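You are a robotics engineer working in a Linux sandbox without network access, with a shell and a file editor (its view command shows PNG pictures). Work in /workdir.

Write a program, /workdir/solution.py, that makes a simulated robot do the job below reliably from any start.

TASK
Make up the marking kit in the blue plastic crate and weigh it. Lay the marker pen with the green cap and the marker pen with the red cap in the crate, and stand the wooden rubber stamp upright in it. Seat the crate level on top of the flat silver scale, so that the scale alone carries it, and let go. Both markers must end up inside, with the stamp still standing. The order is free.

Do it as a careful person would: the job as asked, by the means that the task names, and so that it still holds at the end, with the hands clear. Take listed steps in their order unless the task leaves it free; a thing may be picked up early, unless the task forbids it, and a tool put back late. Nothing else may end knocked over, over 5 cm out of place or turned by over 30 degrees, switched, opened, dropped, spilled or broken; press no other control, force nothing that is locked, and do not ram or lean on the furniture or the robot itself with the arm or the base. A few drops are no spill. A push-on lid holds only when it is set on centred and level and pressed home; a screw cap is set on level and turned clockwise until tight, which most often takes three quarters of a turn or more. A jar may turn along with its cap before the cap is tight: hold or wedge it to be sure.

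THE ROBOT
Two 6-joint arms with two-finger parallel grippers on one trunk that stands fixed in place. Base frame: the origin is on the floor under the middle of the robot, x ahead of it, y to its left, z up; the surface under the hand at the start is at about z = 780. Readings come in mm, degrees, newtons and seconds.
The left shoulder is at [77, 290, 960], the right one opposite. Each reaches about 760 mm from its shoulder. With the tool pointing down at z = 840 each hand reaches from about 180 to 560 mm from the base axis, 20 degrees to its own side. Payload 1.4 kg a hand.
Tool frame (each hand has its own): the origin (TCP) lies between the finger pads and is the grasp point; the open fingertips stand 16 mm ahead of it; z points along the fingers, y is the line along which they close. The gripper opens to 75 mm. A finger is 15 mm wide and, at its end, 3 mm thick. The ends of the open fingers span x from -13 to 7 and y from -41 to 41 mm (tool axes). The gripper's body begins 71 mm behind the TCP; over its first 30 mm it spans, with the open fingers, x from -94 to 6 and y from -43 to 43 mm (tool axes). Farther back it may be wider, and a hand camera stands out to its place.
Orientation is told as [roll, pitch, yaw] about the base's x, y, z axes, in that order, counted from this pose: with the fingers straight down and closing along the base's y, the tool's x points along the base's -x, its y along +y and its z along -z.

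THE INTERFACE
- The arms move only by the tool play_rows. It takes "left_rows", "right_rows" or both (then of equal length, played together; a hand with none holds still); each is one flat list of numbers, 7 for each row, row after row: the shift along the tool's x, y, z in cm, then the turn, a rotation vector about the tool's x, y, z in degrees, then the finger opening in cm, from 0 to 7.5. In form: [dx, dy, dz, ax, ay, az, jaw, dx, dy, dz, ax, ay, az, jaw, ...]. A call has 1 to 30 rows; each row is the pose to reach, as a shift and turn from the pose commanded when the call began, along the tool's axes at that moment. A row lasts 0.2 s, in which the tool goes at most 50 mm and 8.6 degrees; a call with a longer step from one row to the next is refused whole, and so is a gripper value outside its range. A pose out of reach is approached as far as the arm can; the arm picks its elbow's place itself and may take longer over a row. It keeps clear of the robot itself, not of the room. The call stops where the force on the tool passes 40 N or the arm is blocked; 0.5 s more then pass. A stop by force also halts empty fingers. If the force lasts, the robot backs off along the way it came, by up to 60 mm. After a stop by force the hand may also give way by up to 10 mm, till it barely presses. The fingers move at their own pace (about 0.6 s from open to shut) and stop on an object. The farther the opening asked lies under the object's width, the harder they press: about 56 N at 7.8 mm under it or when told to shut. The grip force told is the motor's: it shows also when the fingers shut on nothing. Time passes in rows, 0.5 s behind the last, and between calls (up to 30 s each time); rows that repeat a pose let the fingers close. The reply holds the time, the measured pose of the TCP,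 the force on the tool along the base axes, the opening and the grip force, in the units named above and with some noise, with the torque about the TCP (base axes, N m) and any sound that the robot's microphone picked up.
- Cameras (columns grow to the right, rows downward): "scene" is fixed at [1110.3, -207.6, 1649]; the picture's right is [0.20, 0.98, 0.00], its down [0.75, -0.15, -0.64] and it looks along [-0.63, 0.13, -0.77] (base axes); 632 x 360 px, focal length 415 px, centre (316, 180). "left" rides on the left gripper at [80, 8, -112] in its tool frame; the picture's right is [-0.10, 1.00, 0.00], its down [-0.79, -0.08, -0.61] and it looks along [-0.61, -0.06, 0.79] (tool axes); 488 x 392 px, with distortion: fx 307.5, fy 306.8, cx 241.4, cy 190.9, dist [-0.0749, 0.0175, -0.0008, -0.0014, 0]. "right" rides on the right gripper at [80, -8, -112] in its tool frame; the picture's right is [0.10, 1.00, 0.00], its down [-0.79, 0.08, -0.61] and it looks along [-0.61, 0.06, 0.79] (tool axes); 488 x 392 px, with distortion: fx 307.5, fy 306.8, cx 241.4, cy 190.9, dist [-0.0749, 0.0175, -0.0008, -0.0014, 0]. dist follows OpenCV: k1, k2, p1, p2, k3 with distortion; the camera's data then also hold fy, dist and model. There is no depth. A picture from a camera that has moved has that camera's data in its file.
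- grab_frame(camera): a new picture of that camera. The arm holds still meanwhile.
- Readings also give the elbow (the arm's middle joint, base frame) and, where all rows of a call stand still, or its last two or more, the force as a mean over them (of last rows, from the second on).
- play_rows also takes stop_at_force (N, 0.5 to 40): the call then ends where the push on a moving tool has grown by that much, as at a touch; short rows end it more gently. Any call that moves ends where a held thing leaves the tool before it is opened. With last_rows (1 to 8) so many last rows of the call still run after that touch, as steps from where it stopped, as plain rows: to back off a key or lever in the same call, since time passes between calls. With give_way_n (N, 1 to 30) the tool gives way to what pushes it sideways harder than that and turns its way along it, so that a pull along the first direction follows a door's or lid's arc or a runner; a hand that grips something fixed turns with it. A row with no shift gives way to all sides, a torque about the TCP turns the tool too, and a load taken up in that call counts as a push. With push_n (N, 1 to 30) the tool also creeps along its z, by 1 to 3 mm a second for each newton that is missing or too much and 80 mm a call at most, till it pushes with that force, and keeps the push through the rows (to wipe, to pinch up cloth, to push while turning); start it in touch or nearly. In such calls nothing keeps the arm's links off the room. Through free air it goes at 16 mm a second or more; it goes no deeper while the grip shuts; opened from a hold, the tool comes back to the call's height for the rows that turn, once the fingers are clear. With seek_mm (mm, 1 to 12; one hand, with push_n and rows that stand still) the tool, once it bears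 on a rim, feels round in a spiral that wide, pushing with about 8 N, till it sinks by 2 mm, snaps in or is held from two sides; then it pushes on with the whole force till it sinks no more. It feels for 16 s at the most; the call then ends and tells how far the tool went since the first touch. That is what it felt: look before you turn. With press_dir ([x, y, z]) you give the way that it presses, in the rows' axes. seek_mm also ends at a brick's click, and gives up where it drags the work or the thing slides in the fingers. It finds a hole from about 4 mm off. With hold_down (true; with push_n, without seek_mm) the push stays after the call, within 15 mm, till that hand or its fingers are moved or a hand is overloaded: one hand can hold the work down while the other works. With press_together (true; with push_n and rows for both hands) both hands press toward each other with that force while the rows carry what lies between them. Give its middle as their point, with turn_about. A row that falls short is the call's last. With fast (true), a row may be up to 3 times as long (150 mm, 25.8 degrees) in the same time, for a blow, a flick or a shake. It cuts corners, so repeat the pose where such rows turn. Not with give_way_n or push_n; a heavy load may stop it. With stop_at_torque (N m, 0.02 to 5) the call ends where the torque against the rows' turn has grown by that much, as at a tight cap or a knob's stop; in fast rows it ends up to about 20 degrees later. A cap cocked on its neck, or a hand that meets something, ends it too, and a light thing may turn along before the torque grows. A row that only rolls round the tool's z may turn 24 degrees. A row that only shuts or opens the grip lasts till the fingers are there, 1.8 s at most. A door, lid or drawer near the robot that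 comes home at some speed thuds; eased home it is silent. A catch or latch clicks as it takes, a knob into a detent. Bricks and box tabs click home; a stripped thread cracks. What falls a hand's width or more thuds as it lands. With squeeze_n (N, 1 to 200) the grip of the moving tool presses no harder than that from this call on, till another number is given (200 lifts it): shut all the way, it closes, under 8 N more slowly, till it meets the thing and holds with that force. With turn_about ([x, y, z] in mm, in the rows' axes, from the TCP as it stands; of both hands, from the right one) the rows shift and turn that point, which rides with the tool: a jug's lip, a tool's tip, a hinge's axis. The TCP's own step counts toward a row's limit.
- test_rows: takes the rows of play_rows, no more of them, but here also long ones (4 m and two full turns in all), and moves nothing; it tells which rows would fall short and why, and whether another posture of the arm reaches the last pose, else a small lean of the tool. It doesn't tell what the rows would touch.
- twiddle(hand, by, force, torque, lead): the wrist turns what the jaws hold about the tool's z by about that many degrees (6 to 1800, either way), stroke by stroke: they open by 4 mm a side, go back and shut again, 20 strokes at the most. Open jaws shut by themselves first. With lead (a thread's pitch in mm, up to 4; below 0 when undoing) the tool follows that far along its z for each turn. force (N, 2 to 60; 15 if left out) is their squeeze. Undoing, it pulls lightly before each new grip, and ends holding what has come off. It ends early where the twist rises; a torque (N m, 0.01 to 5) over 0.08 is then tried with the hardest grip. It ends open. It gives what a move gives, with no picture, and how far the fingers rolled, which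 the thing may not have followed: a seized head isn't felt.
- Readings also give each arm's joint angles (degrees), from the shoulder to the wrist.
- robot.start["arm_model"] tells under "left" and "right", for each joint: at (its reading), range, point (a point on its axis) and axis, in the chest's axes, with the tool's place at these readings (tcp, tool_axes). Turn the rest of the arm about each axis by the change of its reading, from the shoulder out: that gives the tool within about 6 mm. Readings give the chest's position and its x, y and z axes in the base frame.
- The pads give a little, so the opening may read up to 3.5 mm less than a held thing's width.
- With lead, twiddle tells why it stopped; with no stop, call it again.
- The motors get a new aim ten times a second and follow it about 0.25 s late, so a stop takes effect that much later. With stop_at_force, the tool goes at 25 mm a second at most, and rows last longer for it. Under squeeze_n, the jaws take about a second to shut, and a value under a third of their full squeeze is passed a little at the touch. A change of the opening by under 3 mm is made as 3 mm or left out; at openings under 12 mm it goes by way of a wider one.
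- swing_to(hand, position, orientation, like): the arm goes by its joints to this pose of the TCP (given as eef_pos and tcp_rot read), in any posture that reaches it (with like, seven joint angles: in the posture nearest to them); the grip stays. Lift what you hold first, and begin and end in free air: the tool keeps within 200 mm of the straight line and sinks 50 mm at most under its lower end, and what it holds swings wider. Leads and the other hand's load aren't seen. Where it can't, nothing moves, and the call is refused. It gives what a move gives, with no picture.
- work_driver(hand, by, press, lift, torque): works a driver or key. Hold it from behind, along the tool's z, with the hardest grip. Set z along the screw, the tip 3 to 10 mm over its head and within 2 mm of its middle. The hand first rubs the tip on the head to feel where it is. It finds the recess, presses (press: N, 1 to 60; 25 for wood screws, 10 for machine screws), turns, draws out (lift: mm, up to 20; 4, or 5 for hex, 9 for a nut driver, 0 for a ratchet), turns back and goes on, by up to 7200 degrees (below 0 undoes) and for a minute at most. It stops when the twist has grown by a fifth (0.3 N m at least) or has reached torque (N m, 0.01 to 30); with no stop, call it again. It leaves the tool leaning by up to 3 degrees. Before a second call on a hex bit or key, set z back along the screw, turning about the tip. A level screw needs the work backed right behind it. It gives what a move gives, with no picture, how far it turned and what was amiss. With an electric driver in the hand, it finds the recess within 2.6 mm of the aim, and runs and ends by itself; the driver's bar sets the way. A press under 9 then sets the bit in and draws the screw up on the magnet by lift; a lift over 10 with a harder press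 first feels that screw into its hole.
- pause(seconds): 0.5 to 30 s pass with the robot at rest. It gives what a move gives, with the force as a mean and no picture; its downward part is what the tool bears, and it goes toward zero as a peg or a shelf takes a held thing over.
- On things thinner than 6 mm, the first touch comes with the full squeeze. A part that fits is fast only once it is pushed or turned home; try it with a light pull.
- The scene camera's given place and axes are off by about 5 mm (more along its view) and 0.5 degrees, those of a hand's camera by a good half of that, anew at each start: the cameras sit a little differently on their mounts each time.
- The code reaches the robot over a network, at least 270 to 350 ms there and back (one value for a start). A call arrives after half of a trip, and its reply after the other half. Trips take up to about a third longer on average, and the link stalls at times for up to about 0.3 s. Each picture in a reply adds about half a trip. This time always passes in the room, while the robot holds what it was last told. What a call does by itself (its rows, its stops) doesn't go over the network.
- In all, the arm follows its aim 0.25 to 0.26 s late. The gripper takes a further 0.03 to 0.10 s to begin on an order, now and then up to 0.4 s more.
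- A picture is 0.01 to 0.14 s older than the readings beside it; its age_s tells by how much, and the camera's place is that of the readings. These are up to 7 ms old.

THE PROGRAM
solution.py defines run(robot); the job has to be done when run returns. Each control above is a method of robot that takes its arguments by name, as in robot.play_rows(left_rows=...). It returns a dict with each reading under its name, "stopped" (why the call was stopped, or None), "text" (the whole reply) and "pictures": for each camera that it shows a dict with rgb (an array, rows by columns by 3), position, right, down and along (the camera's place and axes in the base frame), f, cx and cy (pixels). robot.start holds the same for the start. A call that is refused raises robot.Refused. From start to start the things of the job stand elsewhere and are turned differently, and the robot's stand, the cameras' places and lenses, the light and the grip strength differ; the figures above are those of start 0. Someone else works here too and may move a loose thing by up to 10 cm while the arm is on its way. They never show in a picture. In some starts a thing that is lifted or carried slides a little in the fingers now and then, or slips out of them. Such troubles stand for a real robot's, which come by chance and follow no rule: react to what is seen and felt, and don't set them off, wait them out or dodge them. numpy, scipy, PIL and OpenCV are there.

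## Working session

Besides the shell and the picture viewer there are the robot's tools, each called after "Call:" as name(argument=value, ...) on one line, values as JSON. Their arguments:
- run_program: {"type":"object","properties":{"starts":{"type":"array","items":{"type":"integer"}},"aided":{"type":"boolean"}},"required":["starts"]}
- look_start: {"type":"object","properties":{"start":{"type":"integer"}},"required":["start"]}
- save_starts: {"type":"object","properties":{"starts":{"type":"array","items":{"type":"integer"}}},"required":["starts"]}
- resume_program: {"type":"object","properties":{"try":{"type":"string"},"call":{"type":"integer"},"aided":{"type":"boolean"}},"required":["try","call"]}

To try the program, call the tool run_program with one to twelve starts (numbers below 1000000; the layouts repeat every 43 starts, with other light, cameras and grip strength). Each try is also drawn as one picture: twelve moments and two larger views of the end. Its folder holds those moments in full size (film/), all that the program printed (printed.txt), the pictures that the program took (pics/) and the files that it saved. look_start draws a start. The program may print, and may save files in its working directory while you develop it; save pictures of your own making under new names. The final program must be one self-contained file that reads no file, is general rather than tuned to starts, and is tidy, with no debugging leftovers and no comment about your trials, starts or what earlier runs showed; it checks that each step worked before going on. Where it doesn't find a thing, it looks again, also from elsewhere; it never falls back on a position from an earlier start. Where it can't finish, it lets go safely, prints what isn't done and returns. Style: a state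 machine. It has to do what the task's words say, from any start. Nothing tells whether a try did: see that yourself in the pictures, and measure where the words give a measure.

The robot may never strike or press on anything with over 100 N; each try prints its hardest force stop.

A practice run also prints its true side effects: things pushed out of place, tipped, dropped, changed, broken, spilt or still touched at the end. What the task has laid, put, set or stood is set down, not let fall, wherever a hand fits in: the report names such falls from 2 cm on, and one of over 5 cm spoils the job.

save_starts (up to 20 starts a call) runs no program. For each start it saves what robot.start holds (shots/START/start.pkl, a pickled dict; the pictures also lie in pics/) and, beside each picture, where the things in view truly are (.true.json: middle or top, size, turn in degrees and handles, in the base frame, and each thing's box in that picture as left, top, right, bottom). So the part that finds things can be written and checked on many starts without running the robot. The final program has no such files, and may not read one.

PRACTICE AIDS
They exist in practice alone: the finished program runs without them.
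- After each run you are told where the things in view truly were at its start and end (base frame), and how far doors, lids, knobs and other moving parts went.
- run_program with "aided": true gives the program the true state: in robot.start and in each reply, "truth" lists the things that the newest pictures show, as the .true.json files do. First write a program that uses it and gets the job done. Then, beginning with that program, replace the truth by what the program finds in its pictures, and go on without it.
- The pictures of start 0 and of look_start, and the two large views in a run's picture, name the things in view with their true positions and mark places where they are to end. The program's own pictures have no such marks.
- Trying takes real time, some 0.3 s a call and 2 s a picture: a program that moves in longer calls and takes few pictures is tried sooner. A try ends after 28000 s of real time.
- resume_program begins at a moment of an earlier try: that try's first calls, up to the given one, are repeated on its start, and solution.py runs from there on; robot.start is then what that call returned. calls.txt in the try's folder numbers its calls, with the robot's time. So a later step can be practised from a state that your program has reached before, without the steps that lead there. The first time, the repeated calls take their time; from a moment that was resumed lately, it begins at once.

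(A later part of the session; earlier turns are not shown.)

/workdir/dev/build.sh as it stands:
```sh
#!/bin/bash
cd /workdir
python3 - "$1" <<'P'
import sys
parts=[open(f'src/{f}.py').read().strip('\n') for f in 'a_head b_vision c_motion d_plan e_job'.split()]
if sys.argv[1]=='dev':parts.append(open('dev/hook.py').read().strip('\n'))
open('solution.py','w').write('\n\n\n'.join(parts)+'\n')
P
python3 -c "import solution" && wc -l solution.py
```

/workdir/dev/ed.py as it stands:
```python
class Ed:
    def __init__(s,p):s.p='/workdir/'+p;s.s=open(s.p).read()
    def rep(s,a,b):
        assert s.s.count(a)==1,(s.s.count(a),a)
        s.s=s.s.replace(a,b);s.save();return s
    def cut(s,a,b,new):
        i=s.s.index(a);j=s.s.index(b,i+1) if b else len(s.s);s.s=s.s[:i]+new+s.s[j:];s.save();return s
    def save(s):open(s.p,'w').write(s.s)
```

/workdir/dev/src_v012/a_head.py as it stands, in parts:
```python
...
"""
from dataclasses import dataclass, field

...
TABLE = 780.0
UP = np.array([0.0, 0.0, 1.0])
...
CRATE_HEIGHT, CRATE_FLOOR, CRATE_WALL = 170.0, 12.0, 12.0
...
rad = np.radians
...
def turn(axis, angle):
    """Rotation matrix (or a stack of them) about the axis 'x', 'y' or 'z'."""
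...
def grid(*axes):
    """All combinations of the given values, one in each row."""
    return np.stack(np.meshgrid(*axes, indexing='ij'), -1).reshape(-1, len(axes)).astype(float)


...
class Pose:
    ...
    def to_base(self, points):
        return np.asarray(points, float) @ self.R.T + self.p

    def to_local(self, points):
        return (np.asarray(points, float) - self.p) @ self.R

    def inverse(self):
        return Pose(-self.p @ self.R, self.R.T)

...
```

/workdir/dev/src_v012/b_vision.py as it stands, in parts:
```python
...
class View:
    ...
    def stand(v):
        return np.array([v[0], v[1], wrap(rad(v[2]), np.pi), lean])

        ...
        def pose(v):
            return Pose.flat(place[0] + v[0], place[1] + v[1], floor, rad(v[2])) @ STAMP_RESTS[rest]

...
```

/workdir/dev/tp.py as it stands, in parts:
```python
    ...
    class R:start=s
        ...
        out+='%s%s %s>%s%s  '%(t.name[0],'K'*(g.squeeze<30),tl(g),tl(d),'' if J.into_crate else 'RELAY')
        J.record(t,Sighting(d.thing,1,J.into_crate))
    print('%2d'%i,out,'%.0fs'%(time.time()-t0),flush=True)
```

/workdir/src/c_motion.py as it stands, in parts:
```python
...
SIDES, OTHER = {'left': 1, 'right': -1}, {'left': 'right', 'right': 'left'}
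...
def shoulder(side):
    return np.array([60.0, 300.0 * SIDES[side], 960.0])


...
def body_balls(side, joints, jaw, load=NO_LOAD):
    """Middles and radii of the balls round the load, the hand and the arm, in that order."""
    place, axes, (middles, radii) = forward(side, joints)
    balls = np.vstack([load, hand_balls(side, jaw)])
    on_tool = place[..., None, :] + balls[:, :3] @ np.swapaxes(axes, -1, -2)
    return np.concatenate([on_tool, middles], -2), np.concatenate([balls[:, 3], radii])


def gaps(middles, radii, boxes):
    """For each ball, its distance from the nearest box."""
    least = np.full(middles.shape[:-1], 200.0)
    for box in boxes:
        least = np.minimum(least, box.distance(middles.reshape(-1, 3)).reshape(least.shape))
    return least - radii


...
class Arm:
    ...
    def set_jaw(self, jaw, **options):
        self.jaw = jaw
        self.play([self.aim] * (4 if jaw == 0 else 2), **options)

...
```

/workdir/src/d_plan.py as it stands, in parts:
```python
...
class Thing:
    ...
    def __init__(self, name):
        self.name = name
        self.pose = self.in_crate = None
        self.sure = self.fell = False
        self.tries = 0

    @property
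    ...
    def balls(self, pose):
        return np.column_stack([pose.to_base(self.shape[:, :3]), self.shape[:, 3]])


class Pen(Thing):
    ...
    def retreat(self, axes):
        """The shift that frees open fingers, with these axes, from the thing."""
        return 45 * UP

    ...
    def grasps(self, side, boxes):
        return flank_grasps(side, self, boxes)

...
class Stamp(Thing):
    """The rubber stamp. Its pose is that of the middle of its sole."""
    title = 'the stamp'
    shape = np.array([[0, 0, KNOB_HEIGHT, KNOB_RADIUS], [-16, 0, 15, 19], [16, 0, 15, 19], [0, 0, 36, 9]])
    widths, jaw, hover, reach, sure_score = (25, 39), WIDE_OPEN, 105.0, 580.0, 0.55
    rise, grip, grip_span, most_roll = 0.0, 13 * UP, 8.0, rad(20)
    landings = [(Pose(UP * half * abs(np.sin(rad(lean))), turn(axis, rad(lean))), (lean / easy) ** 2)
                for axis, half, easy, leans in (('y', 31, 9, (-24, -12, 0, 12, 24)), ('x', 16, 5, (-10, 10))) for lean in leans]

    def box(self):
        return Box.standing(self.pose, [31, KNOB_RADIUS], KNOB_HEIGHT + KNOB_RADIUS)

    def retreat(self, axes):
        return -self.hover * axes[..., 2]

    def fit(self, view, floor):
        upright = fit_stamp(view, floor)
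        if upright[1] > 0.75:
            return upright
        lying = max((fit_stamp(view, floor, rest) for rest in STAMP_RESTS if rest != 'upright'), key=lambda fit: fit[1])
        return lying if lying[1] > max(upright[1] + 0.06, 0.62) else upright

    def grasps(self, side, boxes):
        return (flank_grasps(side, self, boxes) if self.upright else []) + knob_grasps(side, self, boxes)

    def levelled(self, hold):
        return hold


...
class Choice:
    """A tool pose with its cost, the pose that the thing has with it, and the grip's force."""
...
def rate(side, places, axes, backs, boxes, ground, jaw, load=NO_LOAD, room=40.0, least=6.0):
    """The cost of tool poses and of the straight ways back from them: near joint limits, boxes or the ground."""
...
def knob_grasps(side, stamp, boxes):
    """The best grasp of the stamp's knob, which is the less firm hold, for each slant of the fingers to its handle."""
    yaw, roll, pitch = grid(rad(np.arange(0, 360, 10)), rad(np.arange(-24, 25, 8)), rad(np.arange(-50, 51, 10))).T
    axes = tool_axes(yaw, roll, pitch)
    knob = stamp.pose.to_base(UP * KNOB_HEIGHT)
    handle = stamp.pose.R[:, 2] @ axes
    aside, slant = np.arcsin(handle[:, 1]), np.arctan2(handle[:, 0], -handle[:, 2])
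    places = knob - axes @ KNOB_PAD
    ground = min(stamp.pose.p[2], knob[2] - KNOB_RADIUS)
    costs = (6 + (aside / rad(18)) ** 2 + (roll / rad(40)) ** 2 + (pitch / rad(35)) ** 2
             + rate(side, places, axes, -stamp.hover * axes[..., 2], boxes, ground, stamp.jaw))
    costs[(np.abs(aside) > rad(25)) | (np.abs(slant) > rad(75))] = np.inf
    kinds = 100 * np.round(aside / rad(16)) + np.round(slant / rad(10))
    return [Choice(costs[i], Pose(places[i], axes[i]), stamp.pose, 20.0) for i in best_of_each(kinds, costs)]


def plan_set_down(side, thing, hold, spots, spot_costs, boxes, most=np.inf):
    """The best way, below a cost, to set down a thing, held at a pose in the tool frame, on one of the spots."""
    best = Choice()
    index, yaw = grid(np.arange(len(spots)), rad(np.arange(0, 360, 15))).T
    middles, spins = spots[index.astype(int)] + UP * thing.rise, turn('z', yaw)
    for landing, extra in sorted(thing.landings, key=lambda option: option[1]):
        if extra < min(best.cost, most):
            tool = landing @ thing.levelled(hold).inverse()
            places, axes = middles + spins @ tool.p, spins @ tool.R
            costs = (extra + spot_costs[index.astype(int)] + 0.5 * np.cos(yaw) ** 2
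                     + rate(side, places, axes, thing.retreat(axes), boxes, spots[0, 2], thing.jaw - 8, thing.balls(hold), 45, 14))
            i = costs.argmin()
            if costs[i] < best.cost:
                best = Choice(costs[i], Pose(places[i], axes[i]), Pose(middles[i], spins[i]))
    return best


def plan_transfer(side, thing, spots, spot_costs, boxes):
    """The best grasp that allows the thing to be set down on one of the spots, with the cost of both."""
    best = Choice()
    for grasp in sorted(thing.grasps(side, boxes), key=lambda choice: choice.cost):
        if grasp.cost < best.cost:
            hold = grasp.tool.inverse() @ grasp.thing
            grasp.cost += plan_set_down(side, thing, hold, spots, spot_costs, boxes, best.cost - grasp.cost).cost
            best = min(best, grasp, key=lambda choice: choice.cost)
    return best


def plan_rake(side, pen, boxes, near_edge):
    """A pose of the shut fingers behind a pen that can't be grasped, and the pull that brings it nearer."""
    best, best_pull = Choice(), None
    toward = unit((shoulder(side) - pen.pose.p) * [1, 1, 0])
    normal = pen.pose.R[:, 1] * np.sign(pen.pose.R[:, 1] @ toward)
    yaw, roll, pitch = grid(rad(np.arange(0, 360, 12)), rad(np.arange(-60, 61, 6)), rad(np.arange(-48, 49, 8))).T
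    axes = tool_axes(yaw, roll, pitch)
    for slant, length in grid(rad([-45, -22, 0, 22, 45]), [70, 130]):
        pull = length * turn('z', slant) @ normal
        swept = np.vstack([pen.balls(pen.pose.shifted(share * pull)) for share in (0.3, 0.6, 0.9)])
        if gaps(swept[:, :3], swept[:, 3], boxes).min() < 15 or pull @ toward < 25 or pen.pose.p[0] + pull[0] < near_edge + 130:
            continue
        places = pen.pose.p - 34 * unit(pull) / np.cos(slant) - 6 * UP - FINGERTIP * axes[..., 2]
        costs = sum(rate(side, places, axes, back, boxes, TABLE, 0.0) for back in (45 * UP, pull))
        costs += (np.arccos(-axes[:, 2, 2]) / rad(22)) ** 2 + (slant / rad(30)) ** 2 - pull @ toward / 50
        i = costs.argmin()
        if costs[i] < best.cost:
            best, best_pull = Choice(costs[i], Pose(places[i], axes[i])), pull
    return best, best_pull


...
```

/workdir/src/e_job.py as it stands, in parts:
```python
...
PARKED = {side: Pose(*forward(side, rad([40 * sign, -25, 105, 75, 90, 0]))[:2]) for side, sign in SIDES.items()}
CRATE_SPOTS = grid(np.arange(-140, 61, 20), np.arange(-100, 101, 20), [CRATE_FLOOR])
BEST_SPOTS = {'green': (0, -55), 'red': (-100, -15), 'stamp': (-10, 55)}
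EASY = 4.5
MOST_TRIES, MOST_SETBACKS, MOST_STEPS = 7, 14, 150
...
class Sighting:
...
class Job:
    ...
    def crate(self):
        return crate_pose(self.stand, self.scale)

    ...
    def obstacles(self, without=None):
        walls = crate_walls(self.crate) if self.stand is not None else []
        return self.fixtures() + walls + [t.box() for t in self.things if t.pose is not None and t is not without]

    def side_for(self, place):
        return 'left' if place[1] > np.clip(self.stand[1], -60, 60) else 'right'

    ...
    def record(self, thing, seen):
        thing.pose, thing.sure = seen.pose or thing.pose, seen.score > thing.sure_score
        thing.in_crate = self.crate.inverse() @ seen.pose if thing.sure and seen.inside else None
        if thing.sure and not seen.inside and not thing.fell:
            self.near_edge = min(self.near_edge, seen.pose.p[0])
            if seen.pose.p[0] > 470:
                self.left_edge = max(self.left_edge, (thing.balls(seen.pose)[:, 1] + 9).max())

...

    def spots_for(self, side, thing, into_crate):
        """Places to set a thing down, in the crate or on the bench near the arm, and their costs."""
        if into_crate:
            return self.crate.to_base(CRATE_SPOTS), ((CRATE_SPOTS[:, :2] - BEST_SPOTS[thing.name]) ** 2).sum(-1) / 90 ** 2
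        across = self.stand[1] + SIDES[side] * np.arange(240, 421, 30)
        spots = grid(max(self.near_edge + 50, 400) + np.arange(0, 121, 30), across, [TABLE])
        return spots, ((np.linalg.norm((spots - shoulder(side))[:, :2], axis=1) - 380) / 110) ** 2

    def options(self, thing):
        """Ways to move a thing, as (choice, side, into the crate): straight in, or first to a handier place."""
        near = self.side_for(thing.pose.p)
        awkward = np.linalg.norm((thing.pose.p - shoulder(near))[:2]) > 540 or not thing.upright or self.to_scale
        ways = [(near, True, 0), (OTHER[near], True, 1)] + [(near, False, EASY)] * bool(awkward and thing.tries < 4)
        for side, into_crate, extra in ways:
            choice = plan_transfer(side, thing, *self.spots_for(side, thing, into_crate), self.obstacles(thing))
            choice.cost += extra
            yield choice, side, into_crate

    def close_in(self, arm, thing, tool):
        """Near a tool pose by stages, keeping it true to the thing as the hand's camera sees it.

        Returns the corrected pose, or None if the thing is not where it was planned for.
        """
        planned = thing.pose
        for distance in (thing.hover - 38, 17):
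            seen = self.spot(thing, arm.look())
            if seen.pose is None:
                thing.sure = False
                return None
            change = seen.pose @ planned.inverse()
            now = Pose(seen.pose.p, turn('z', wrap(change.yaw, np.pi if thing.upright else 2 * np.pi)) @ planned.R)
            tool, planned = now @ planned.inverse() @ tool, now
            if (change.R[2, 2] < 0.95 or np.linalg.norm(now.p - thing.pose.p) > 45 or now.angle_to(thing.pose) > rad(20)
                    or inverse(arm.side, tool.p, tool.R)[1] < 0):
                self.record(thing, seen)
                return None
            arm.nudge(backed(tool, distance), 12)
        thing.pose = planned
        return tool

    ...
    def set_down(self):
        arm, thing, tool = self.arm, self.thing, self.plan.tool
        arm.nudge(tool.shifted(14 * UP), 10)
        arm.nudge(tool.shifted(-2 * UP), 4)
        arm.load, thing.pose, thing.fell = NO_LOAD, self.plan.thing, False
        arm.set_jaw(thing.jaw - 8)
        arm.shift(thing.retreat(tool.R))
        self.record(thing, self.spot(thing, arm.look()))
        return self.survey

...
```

View /workdir/dev/v.png

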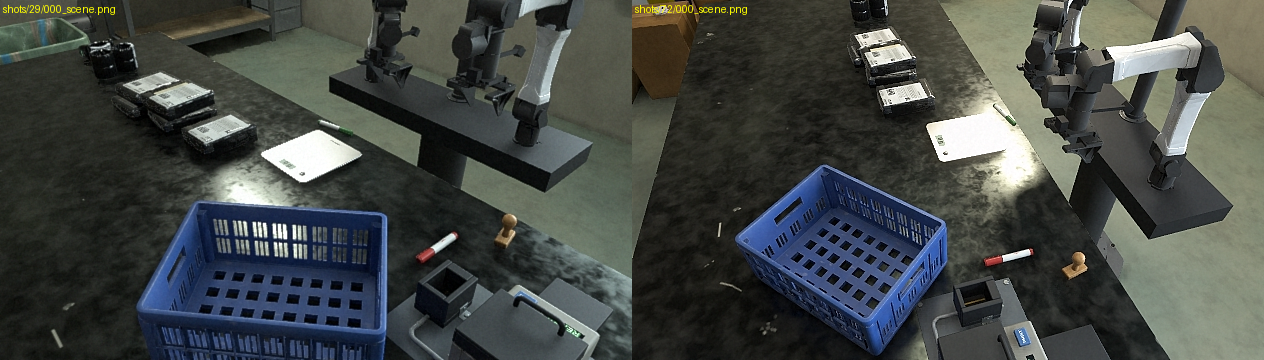

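```bash
cd /workdir; python3 - <<'E'
import sys;sys.path.insert(0,'dev')
from ed import Ed
p=Ed('src/d_plan.py')
p.rep('''to set down a thing, held at a pose in the tool frame, on one of the spots."""
    best = Choice()
    index, yaw = grid(np.arange(len(spots)), rad(np.arange(0, 360, 15))).T
    middles, spins = spots[index.astype(int)] + UP * thing.rise, turn('z', yaw)
''','''to set down a thing, held at a pose in the tool frame, on a spot (x, y, z, yaw)."""
    best = Choice()
    middles, spins = spots[:, :3] + UP * thing.rise, turn('z', spots[:, 3])
''')
p.rep('''            costs = (extra + spot_costs[index.astype(int)] + 0.5 * np.cos(yaw) ** 2
                     + rate(side, places, axes, thing.retreat(axes), boxes, spots[0, 2], thing.jaw - 8, thing.balls(hold), 45, 14))
''','''            costs = extra + spot_costs + rate(
                side, places, axes, thing.retreat(axes), boxes, spots[0, 2], thing.jaw - 8, thing.balls(hold), room=45, least=14)
''')
p.rep("costs = (6 + (aside","costs = (9 + (aside")
j=Ed('src/e_job.py')
j.rep("CRATE_SPOTS = grid(np.arange(-140, 61, 20), np.arange(-100, 101, 20), [CRATE_FLOOR])","YAWS = rad(np.arange(0, 360, 15))\nCRATE_SPOTS = grid(np.arange(-140, 61, 20), np.arange(-100, 101, 20), [CRATE_FLOOR], YAWS)")
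j.cut("    def spots_for","    def close_in",'''    def spots_for(self, side, thing, into_crate):
        """Spots (x, y, z, yaw) for a thing, and their costs: across the crate, or near the arm and pointing at it."""
        if into_crate:
            spots = np.column_stack([self.crate.to_base(CRATE_SPOTS[:, :3]), CRATE_SPOTS[:, 3] + self.stand[2]])
            return spots, ((CRATE_SPOTS[:, :2] - BEST_SPOTS[thing.name]) ** 2).sum(-1) / 90 ** 2 + np.cos(CRATE_SPOTS[:, 3]) ** 2 / 2
        across = self.stand[1] + SIDES[side] * np.arange(240, 421, 30)
        spots = grid(max(self.near_edge + 50, 400) + np.arange(0, 121, 30), across, [TABLE], YAWS)
        x, y = (spots[:, :2] - shoulder(side)[:2]).T
        return spots, ((np.hypot(x, y) - 380) / 110) ** 2 + np.sin(spots[:, 3] - np.arctan2(y, x)) ** 2

    def options(self, thing):
        """Ways to move a thing, as (choice, side, into the crate): straight in, or first to a handier place."""
        near = self.side_for(thing.pose.p)
        ways = [(near, True, 0), (OTHER[near], True, 1)] + [(near, False, EASY + 3 * thing.relays)] * (thing.relays < 3)
        for side, into_crate, extra in ways:
            choice = plan_transfer(side, thing, *self.spots_for(side, thing, into_crate), self.obstacles(thing))
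            choice.cost += extra
            yield choice, side, into_crate

''')
j.rep("        arm.set_jaw(thing.jaw - 8)\n","        thing.relays += not self.into_crate\n        arm.set_jaw(thing.jaw - 8)\n")
p.rep("        self.tries = 0\n","        self.tries = self.relays = 0\n")
Ed('dev/tp.py').rep("        J.record(t,Sighting(d.thing","        t.relays+=not J.into_crate;J.record(t,Sighting(d.thing")
E
(python3 dev/tp.py "range(0,15)" > /tmp/a.txt 2>&1 & python3 dev/tp.py "range(15,29)" > /tmp/b.txt 2>&1; wait); cat /tmp/a.txt /tmp/b.txt
```

```text
 0 pull130 g  0.5/ 8> 0.5/ 8  r  1.7/ 7> 1.3/ 0  s  4.9/25> 3.3/23   19s
 1 g  3.1/16> 1.4/19  r  5.8/40> 0.5/38  s  5.9/16> 1.0/15RELAY  s  7.8/30> 6.9/42   31s
 2 pull90 g  2.4/17> 1.9/23  r  5.9/23> 3.1/24  sK 15.7/30> 3.0/30   56s
 3 g  1.3/ 8> 1.2/19  s  4.5/ 0> 0.0/ 0RELAY  s  5.1/23> 4.7/23  RAKE11.5/60 r  7.9/29> 0.0/ 7RELAY  r  5.9/38> 4.7/38   34s
 4 pull60 g  1.2/23> 0.8/24  r  2.7/24> 1.7/24  sK 12.7/34> 0.6/34   21s
 5 pull140 g  2.5/10> 0.4/12  s  9.7/23> 4.1/23  r  6.5/38> 4.0/38   15s
 6 g  3.0/ 8> 2.9/28  r  2.8/24> 1.0/23  s  4.7/ 9> 4.3/19   12s
 7 pull120 g  0.7/15> 0.5/15  s  5.3/39> 3.2/38  RAKE11.8/59 r  8.0/31> 1.1/17   20s
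 8 g  2.0/31> 0.9/31  s  2.4/ 8> 2.3/ 8  r 11.7/26> 2.9/15   52s
 9 g  2.6/15> 2.4/23  s  3.8/ 9> 3.1/ 8  r  2.1/24> 1.4/24   33s
10 pull140 g  2.0/10> 1.8/19  r  8.3/33> 2.5/31  s  9.5/39> 4.5/38   19s
11 g  2.2/16> 0.3/ 8  r  3.4/24> 0.7/23  s  3.5/25> 2.4/23   13s
12 pull130 g  2.1/ 0> 2.1/18  r  6.1/38> 2.1/38  s  8.0/25> 2.9/23   25s
13 s  3.8/25> 1.0/23  r  6.5/21> 1.8/ 9  g 11.5/22> 4.7/ 8   50s
14 pull110 g  0.5/ 0> 0.5/ 0  s  2.5/30> 1.7/30  r  6.8/16> 2.1/ 8   18s
15 g  0.6/ 0> 0.6/ 0  s  2.3/30> 1.4/30  r  8.8/38> 3.6/38   27s
16 pull80 g  0.6/ 0> 0.6/ 0  s  4.0/30> 1.8/30  r  8.6/45> 4.8/46   21s
17 g  0.7/ 0> 0.7/ 0  r  2.4/ 0> 1.7/ 0  s  6.6/30> 0.8/30RELAY  s  4.7/ 8> 3.9/ 8   50s
18 g  0.5/ 0> 0.5/ 0  r  2.7/24> 1.0/24  s  2.5/16> 1.6/15   14s
19 g  3.5/10> 3.1/28  s  5.7/18> 3.7/15  r 10.5/26> 0.0/23RELAY  r  5.2/30> 4.3/30   48s
20 r  3.5/24> 0.6/24  s  2.6/30> 1.5/30  g 13.5/40> 5.7/41   50s
21 g  2.5/15> 2.3/23  s  2.6/30> 1.1/30  r  6.8/30> 1.4/24   48s
22 g  0.6/ 0> 0.6/ 0  r  4.8/ 8> 2.6/12  s 10.0/36> 3.4/30   45s
23 g  1.8/ 7> 1.7/18  r  7.3/26> 1.3/22  s 10.8/17> 4.3/19   17s
24 g  0.6/ 8> 0.5/ 8  r  2.8/10> 2.1/12  s  4.9/ 8> 0.3/ 8RELAY  s  4.2/23> 3.8/23   37s
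25 g  3.3/14> 0.5/ 0  s  1.6/23> 1.1/23  r  6.2/24> 2.5/24   34s
26 g  1.6/15> 1.4/23  s  3.4/38> 2.2/38  r  6.3/20> 2.1/15   24s
27 pull90 g  0.6/15> 0.4/15  s  4.9/16> 2.0/15  r  4.9/30> 0.7/23   11s
28 g  3.9/ 0> 3.9/27  s  4.5/ 0> 0.0/ 0RELAY  s  6.6/38> 5.4/38  r 10.5/40> 4.3/30   19s
```

```bash
cd /workdir; python3 - <<'E'
import sys;sys.path.insert(0,'dev')
from ed import Ed
p=Ed('src/d_plan.py')
p.cut('def plan_transfer','def plan_rake','''def plan_transfer(side, thing, spots, spot_costs, boxes):
    """The best grasp that allows the thing to be set down on one of the spots, with the cost of both, and that set-down."""
    best, best_landing = Choice(), Choice()
    for grasp in sorted(thing.grasps(side, boxes), key=lambda choice: choice.cost):
        if grasp.cost < best.cost:
            landing = plan_set_down(side, thing, grasp.tool.inverse() @ grasp.thing, spots, spot_costs, boxes, best.cost - grasp.cost)
            grasp.cost += landing.cost
            if grasp.cost < best.cost:
                best, best_landing = grasp, landing
    return best, best_landing


''')
j=Ed('src/e_job.py')
j.cut("    def options","    def close_in",'''    def options(self, thing):
        """Ways to move a thing, as (grasp, side, into the crate): straight in, or first to a handier place."""
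        def transfer(side, what, into_crate):
            return plan_transfer(side, what, *self.spots_for(side, thing, into_crate), self.obstacles(thing))

        near = self.side_for(thing.pose.p)
        for side in (near, OTHER[near]):
            yield transfer(side, thing, True)[0], side, True
        if thing.relays < 3:
            grasp, landing = transfer(near, thing, False)
            if np.isfinite(grasp.cost):
                moved = copy.copy(thing)
                moved.pose = landing.thing
                grasp.cost = 0.7 * grasp.cost + min(transfer(near, moved, True)[0].cost, 20)
                yield grasp, near, False

''')
j.rep("EASY = 4.5","EASY = 6.0")
Ed('src/a_head.py').rep("from dataclasses","import copy\nfrom dataclasses")
t=Ed('dev/tp.py')
t.rep("        t.relays+=","""        if t.name=='stamp' and J.into_crate:
            q=inverse(J.side,d.tool.p,d.tool.R);gp=gaps(*body_balls(J.side,q[0],67),J.obstacles());hold=g.tool.inverse()@g.thing
            out+='{%s D%.0f lean%.0f gap%.0f slack%.0f at%s} '%(J.side[0],np.linalg.norm(J.stand[:2]-shoulder(J.side)[:2]),np.degrees(np.arccos(min(1,(d.tool@hold).R[2,2]))),gp[6:].min(),np.degrees(q[1]),J.crate.to_local(d.thing.p)[:2].round().astype(int))
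        t.relays+=""")
E
(python3 dev/tp.py "range(0,15)" > /tmp/a.txt 2>&1 & python3 dev/tp.py "range(15,29)" > /tmp/b.txt 2>&1; wait); cat /tmp/a.txt /tmp/b.txt | sed 's/  */ /g'
```

```text
Still running in the background as job /tmp/bash_jobs.1000/0b53d2c56949 (pid 3567).
```

```bash
cat /tmp/bash_jobs.1000/0b53d2c56949/stdout
```

```text
 0 pull130 g 0.5/ 8> 0.5/ 8 r 1.7/ 7> 1.3/ 0 s 4.9/25> 3.3/23 {l D564 lean0 gap22 slack7 at[20 60]} 16s
 1 g 3.1/16> 1.4/19 r 5.8/40> 0.5/38 s 8.3/23> 7.5/34 {l D609 lean12 gap26 slack3 at[40 40]} 21s
 2 pull90 g 2.4/17> 1.9/23 r 5.9/23> 3.1/24 sK 15.2/30> 0.0/30RELAY s 6.2/16> 4.1/15 {l D424 lean0 gap25 slack28 at[60 20]} 71s
 3 g 1.3/ 8> 1.2/19 s 5.1/23> 4.7/23 {l D596 lean0 gap23 slack12 at[-80 -40]} RAKE11.5/60 r 8.3/29> 0.0/ 7RELAY r 5.9/38> 4.7/38 44s
 4 pull60 g 1.2/23> 0.8/24 r 2.7/24> 1.7/24 sK 9.7/40> 0.0/40RELAY s 2.4/23> 1.8/23 {l D563 lean0 gap37 slack5 at[20 40]} 26s
 5 pull140 g 2.5/10> 0.4/12 s 8.8/15> 1.7/15RELAY s 4.3/38> 2.5/38 {l D582 lean0 gap29 slack8 at[60 20]} r 5.1/38> 2.5/38 37s
 6 g 3.0/ 8> 2.9/28 r 2.8/24> 1.0/23 s 4.7/ 9> 4.3/19 {l D542 lean12 gap31 slack1 at[20 60]} 16s
 7 pull120 g 0.7/15> 0.5/15 s 5.3/39> 3.2/38 {l D578 lean0 gap32 slack11 at[60 40]} RAKE11.8/59 r 4.8/21> 0.1/ 0RELAY r 1.2/23> 0.8/23 27s
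 8 g 2.0/31> 0.9/31 s 2.4/ 8> 2.3/ 8 {l D491 lean0 gap27 slack36 at[-40 40]} r 9.1/26> 0.1/15RELAY r 2.9/ 0> 2.5/ 9 90s
 9 g 2.6/15> 2.4/23 r 5.3/24> 0.1/23RELAY r 2.0/24> 1.4/24 s 3.8/ 9> 3.1/ 8 {l D538 lean0 gap32 slack2 at[ 0 40]} 50s
10 pull140 g 2.0/10> 1.8/19 r 6.0/33> 1.1/30RELAY r 1.3/23> 0.8/23 s 9.5/39> 4.5/38 {l D594 lean0 gap25 slack1 at[60 40]} 43s
11 g 2.2/16> 0.3/ 8 r 3.4/24> 0.7/23 s 3.5/25> 2.4/23 {l D563 lean0 gap28 slack6 at[20 40]} 13s
12 pull130 g 2.1/ 0> 2.1/18 r 6.1/38> 2.1/38 s 8.0/25> 2.9/23 {l D565 lean0 gap22 slack7 at[ 0 80]} 56s
13 r 5.1/21> 0.5/ 0 s 3.8/25> 1.0/23 {l D555 lean0 gap48 slack13 at[0 0]} g 16.7/26> 7.7/24 53s
14 pull110 g 0.5/ 0> 0.5/ 0 r 4.8/14> 0.3/ 0RELAY r 1.3/24> 0.6/23 s 2.5/30> 1.7/30 {l D554 lean0 gap35 slack9 at[60 40]} 35s
15 g 0.6/ 0> 0.6/ 0 s 2.3/30> 1.4/30 {l D543 lean0 gap38 slack15 at[60 40]} r 6.2/38> 0.0/38RELAY r 2.5/17> 2.2/17 68s
16 pull80 g 0.6/ 0> 0.6/ 0 s 4.0/30> 1.8/30 {l D564 lean0 gap32 slack11 at[40 20]} r 6.3/45> 0.6/45RELAY r 2.6/23> 2.2/24 64s
17 g 0.7/ 0> 0.7/ 0 r 2.4/ 0> 1.7/ 0 s 6.2/30> 0.8/30RELAY s 4.7/ 8> 3.9/ 8 {l D452 lean0 gap29 slack3 at[ 60 -20]} 49s
18 g 0.5/ 0> 0.5/ 0 r 2.7/24> 1.0/24 s 2.5/16> 1.6/15 {l D560 lean0 gap34 slack5 at[ 0 60]} 15s
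19 g 3.5/10> 3.1/28 s 5.7/18> 3.7/15 {l D555 lean0 gap25 slack29 at[-100 -40]} r 9.4/26> 0.0/23RELAY r 5.2/30> 4.3/30 87s
20 r 3.5/24> 0.6/24 s 2.6/30> 1.5/30 {l D556 lean0 gap32 slack11 at[ 0 40]} g 13.5/40> 5.7/41 65s
21 g 2.5/15> 2.3/23 s 2.6/30> 1.1/30 {l D489 lean0 gap32 slack38 at[20 40]} r 5.4/26> 0.0/15RELAY r 1.9/23> 1.4/24 101s
22 g 0.6/ 0> 0.6/ 0 r 4.8/ 8> 2.6/12 s 8.4/25> 0.2/15RELAY s 4.2/30> 3.4/30 {l D495 lean0 gap34 slack17 at[ 60 -40]} 60s
23 g 1.8/ 7> 1.7/18 r 7.3/26> 1.3/22 s 9.1/17> 1.4/ 7RELAY s 3.5/23> 3.1/23 {l D562 lean0 gap21 slack9 at[-20 80]} 36s
24 g 0.6/ 8> 0.5/ 8 r 2.8/10> 2.1/12 s 4.5/ 8> 0.3/ 8RELAY s 4.2/23> 3.8/23 {l D484 lean0 gap27 slack19 at[60 0]} 47s
25 g 3.3/14> 0.5/ 0 r 5.4/31> 1.2/31 s 1.6/23> 1.1/23 {l D529 lean0 gap37 slack16 at[40 40]} 14s
26 g 1.6/15> 1.4/23 s 3.4/38> 2.2/38 {l D576 lean0 gap29 slack12 at[60 20]} r 4.5/20> 0.1/15RELAY r 1.4/23> 1.0/23 24s
27 pull90 g 0.6/15> 0.4/15 r 5.5/30> 0.7/23 s 4.9/16> 2.0/15 {l D569 lean0 gap33 slack6 at[ 0 60]} 6s
28 g 3.9/ 0> 3.9/27 s 6.5/38> 5.4/38 {l D602 lean0 gap18 slack1 at[60 60]} r 7.6/42> 0.0/38RELAY r 3.2/23> 2.7/23 29s
```

```bash
cd /workdir; python3 - <<'E'
import sys;sys.path.insert(0,'dev')
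from ed import Ed
Ed('src/e_job.py').rep("grasp.cost = 0.7 * grasp.cost + min(","grasp.cost = 2 + 0.8 * grasp.cost + min(")
Ed('src/d_plan.py').rep("105.0, 580.0, 0.55","105.0, 550.0, 0.55")
E
dev/build.sh dev
```

```text
1514 solution.py
```

Call:
run_program(starts=[2,7,1,5,6,8,13,20], aided=true)

```text
start 2: the program ran to its end; ended at 447 s after 177 calls; force stops 0; side effects: stamp tipped; picture: runs/014_start2/film.png
truly, at the start (base frame, mm): marker pen middle [405.0, -177.0, 789.0], turned -104.0 degrees; route crate top [560.0, 190.0, 792.0], turned 0.0 degrees; marker pen middle [600.0, 420.0, 789.0], turned 0.0 degrees; rubber stamp middle [486.0, 388.0, 819.0], turned 3.0 degrees; plastic crate middle [560.0, 190.0, 865.0], turned 0.0 degrees; kitchen scale middle [591.0, -108.0, 789.0], turned -82.0 degrees; kitchen scale tare button middle [511.0, -188.0, 799.0], slid to -0.0 (shut 0.0, open 2.0)
truly, at the end (base frame, mm): marker pen middle [595.0, -66.0, 818.0], turned -12.0 degrees; route crate top [594.0, -96.0, 810.0], turned 1.0 degrees; marker pen middle [461.0, -129.0, 818.0], turned -90.0 degrees; rubber stamp middle [671.0, -41.0, 833.0], turned 3.0 degrees; plastic crate middle [594.0, -96.0, 883.0], turned 1.0 degrees; kitchen scale middle [591.0, -108.0, 789.0], turned -82.0 degrees
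truly, parts that move: kitchen scale tare button slides from 0 (shut) to 2 (open) mm: -0 at the start, -0 to 2 on the way, 2 at the end; print key slides from 0 (shut) to 3 (open) mm: -0 at the start, -0 to -0 on the way, -0 at the end; printer lid turns from 0 (shut) to 105 (open) degrees: -0 at the start, -0 to -0 on the way, -0 at the end; void key slides from 0 (shut) to 3 (open) mm: -0 at the start, -0 to -0 on the way, -0 at the end
Setback in carry: the left arm was stopped: stopped in row 18 (left hand): the held thing left the tool; the commanded pose is now the measured one
Done: the kit is in the crate, and the crate on the scale.
calls 177 pics 55 clock 447.3 setbacks 1

start 7: the program ran to its end; ended at 468 s after 191 calls; force stops 1, the hardest at 40 N; side effects: none; picture: runs/014_start7/film.png
truly, at the start (base frame, mm): marker pen middle [421.0, -329.0, 789.0], turned -146.0 degrees; route crate top [628.0, -76.0, 792.0], turned -177.0 degrees; marker pen middle [743.0, 193.0, 789.0], turned -105.0 degrees; rubber stamp middle [436.0, 157.0, 819.0], turned -57.0 degrees; plastic crate middle [628.0, -76.0, 865.0], turned -177.0 degrees; kitchen scale middle [648.0, -393.0, 789.0], turned -76.0 degrees; kitchen scale tare button middle [576.0, -481.0, 799.0], slid to -0.0 (shut 0.0, open 2.0)
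truly, at the end (base frame, mm): marker pen middle [639.0, -402.0, 820.0], turned 133.0 degrees; route crate top [644.0, -377.0, 810.0], turned 178.0 degrees; marker pen middle [533.0, -332.0, 818.0], turned 77.0 degrees; rubber stamp middle [436.0, 157.0, 819.0], turned -57.0 degrees; plastic crate middle [644.0, -377.0, 883.0], turned 178.0 degrees; kitchen scale middle [648.0, -393.0, 789.0], turned -76.0 degrees
truly, parts that move: kitchen scale tare button slides from 0 (shut) to 2 (open) mm: -0 at the start, -0 to 2 on the way, 2 at the end; print key slides from 0 (shut) to 3 (open) mm: -0 at the start, -0 to -0 on the way, -0 at the end; printer lid turns from 0 (shut) to 105 (open) degrees: -0 at the start, -0 to -0 on the way, -0 at the end
Setback in pick: the fingers did not get the green marker (26 mm)
Setback in pick: the fingers did not get the stamp (0 mm)
Setback in pick: the fingers did not get the stamp (0 mm)
Not done: the stamp is not in the crate as it should be
calls 191 pics 52 clock 467.2 setbacks 3

start 1: the program ran to its end; ended at 283 s after 133 calls; force stops 0; side effects: none; picture: runs/014_start1/film.png
truly, at the start (base frame, mm): marker pen middle [407.0, -358.0, 789.0], turned 91.0 degrees; route crate top [589.0, -1.0, 792.0], turned -175.0 degrees; marker pen middle [603.0, 206.0, 789.0], turned 12.0 degrees; rubber stamp middle [383.0, 258.0, 819.0], turned 69.0 degrees; plastic crate middle [589.0, -1.0, 865.0], turned -175.0 degrees; kitchen scale middle [560.0, -312.0, 789.0], turned -179.0 degrees
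truly, at the end (base frame, mm): marker pen middle [562.0, -277.0, 818.0], turned -41.0 degrees; route crate top [561.0, -302.0, 810.0], turned 180.0 degrees; marker pen middle [471.0, -361.0, 819.0], turned -76.0 degrees; rubber stamp middle [569.0, -224.0, 849.0], turned -134.0 degrees; plastic crate middle [562.0, -302.0, 883.0], turned 180.0 degrees; kitchen scale middle [560.0, -312.0, 789.0], turned -179.0 degrees
truly, parts that move: kitchen scale tare button slides from 0 (shut) to 2 (open) mm: -0 at the start, -0 to 2 on the way, 2 at the end
Done: the kit is in the crate, and the crate on the scale.
calls 133 pics 40 clock 282.6 setbacks 0

start 5: the program ran to its end; ended at 333 s after 159 calls; force stops 0; side effects: none; picture: runs/014_start5/film.png
truly, at the start (base frame, mm): marker pen middle [473.0, -465.0, 789.0], turned 89.0 degrees; route crate top [693.0, -20.0, 792.0], turned -2.0 degrees; marker pen middle [698.0, 199.0, 789.0], turned -14.0 degrees; rubber stamp middle [543.0, 239.0, 819.0], turned -138.0 degrees; plastic crate middle [693.0, -20.0, 865.0], turned -2.0 degrees; kitchen scale middle [639.0, -380.0, 789.0], turned 88.0 degrees
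truly, at the end (base frame, mm): marker pen middle [606.0, -359.0, 819.0], turned -52.0 degrees; route crate top [627.0, -337.0, 810.0], turned -3.0 degrees; marker pen middle [658.0, -215.0, 819.0], turned -3.0 degrees; rubber stamp middle [526.0, -358.0, 849.0], turned 87.0 degrees; plastic crate middle [627.0, -337.0, 883.0], turned -3.0 degrees; kitchen scale middle [639.0, -380.0, 789.0], turned 88.0 degrees
truly, parts that move: kitchen scale tare button slides from 0 (shut) to 2 (open) mm: -0 at the start, -0 to 2 on the way, 2 at the end
Done: the kit is in the crate, and the crate on the scale.
calls 159 pics 50 clock 332.3 setbacks 0

start 6: the program ran to its end; ended at 264 s after 117 calls; force stops 0; side effects: none; picture: runs/014_start6/film.png
truly, at the start (base frame, mm): marker pen middle [375.0, -203.0, 789.0], turned 109.0 degrees; route crate top [566.0, 106.0, 792.0], turned 0.0 degrees; marker pen middle [600.0, 325.0, 789.0], turned 0.0 degrees; rubber stamp middle [513.0, 422.0, 819.0], turned 103.0 degrees; plastic crate middle [566.0, 106.0, 865.0], turned 0.0 degrees; kitchen scale middle [579.0, -199.0, 789.0], turned 75.0 degrees
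truly, at the end (base frame, mm): marker pen middle [592.0, -169.0, 819.0], turned -26.0 degrees; route crate top [583.0, -184.0, 810.0], turned -1.0 degrees; marker pen middle [451.0, -199.0, 818.0], turned -88.0 degrees; rubber stamp middle [593.0, -121.0, 849.0], turned 44.0 degrees; plastic crate middle [583.0, -184.0, 883.0], turned -1.0 degrees; kitchen scale middle [579.0, -199.0, 789.0], turned 75.0 degrees
truly, parts that move: print key slides from 0 (shut) to 3 (open) mm: -0 at the start, -0 to -0 on the way, -0 at the end; printer lid turns from 0 (shut) to 105 (open) degrees: -0 at the start, -0 to -0 on the way, -0 at the end; kitchen scale tare button slides from 0 (shut) to 2 (open) mm: -0 at the start, -0 to 2 on the way, 2 at the end
Done: the kit is in the crate, and the crate on the scale.
calls 117 pics 35 clock 263.0 setbacks 0

start 8: the program ran to its end; ended at 268 s after 109 calls; force stops 0; side effects: none; picture: runs/014_start8/film.png
truly, at the start (base frame, mm): marker pen middle [384.0, -144.0, 789.0], turned -115.0 degrees; route crate top [510.0, 103.0, 792.0], turned 0.0 degrees; marker pen middle [562.0, 291.0, 789.0], turned -179.0 degrees; rubber stamp middle [333.0, 426.0, 819.0], turned 171.0 degrees; plastic crate middle [510.0, 103.0, 865.0], turned 0.0 degrees; kitchen scale middle [562.0, -213.0, 789.0], turned 91.0 degrees; wrapped parcel middle [665.0, -427.0, 812.0], turned -89.0 degrees
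truly, at the end (base frame, mm): marker pen middle [572.0, -177.0, 818.0], turned -162.0 degrees; route crate top [571.0, -177.0, 810.0], turned 0.0 degrees; marker pen middle [449.0, -227.0, 819.0], turned 91.0 degrees; rubber stamp middle [528.0, -121.0, 849.0], turned 66.0 degrees; plastic crate middle [571.0, -177.0, 883.0], turned 0.0 degrees; kitchen scale middle [562.0, -213.0, 789.0], turned 91.0 degrees
truly, parts that move: kitchen scale tare button slides from 0 (shut) to 2 (open) mm: -0 at the start, -0 to 2 on the way, 2 at the end; printer lid turns from 0 (shut) to 105 (open) degrees: -0 at the start, -0 to -0 on the way, -0 at the end
Done: the kit is in the crate, and the crate on the scale.
calls 109 pics 33 clock 267.7 setbacks 0

start 13: the program ran to its end; ended at 338 s after 143 calls; force stops 0; side effects: none; picture: runs/014_start13/film.png
truly, at the start (base frame, mm): marker pen middle [397.0, -267.0, 789.0], turned -90.0 degrees; route crate top [560.0, 60.0, 792.0], turned 0.0 degrees; marker pen middle [650.0, 301.0, 789.0], turned -99.0 degrees; rubber stamp middle [489.0, 324.0, 819.0], turned -131.0 degrees; plastic crate middle [560.0, 60.0, 865.0], turned 0.0 degrees; kitchen scale middle [549.0, -229.0, 789.0], turned -93.0 degrees; kitchen scale tare button middle [455.0, -292.0, 799.0], slid to -0.0 (shut 0.0, open 2.0)
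truly, at the end (base frame, mm): marker pen middle [425.0, -266.0, 790.0], turned -92.0 degrees; route crate top [571.0, -206.0, 810.0], turned 10.0 degrees; marker pen middle [487.0, -192.0, 820.0], turned 89.0 degrees; rubber stamp middle [581.0, -200.0, 849.0], turned 161.0 degrees; plastic crate middle [571.0, -206.0, 883.0], turned 10.0 degrees; kitchen scale middle [555.0, -228.0, 789.0], turned -92.0 degrees
truly, parts that move: kitchen scale tare button slides from 0 (shut) to 2 (open) mm: -0 at the start, -0 to 2 on the way, 2 at the end
Setback in pick: the fingers did not get the green marker (0 mm)
Setback in rake: the green marker is out of reach
Setback in rake: the green marker is out of reach
Setback in rake: the green marker is out of reach
Setback in rake: the green marker is out of reach
Setback in rake: the green marker is out of reach
Setback in rake: the green marker is out of reach
Setback in lower_crate: the right arm was stopped: out of reach
Setback in survey: the right arm was stopped: out of reach
Not done: the green marker is not in the crate as it should be
calls 143 pics 47 clock 337.1 setbacks 9

start 20: the program ran to its end; ended at 335 s after 126 calls; force stops 0; side effects: none; picture: runs/014_start20/film.png
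truly, at the start (base frame, mm): marker pen middle [409.0, -160.0, 789.0], turned 85.0 degrees; route crate top [583.0, 110.0, 792.0], turned 177.0 degrees; marker pen middle [600.0, 323.0, 789.0], turned 0.0 degrees; rubber stamp middle [431.0, 402.0, 819.0], turned -149.0 degrees; plastic crate middle [583.0, 110.0, 865.0], turned 177.0 degrees; kitchen scale middle [560.0, -177.0, 789.0], turned 90.0 degrees; kitchen scale tare button middle [650.0, -109.0, 799.0], slid to -0.0 (shut 0.0, open 2.0)
truly, at the end (base frame, mm): marker pen middle [548.0, -247.0, 818.0], turned -162.0 degrees; route crate top [565.0, -177.0, 810.0], turned -180.0 degrees; marker pen middle [453.0, -167.0, 819.0], turned -93.0 degrees; rubber stamp middle [559.0, -121.0, 849.0], turned -137.0 degrees; plastic crate middle [565.0, -177.0, 883.0], turned -180.0 degrees; kitchen scale middle [560.0, -177.0, 789.0], turned 90.0 degrees
truly, parts that move: kitchen scale tare button slides from 0 (shut) to 2 (open) mm: -0 at the start, -0 to 2 on the way, 2 at the end; print key slides from 0 (shut) to 3 (open) mm: -0 at the start, -0 to -0 on the way, -0 at the end; printer lid turns from 0 (shut) to 105 (open) degrees: -0 at the start, -0 to -0 on the way, -0 at the end
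Done: the kit is in the crate, and the crate on the scale.
calls 126 pics 39 clock 334.1 setbacks 0
```

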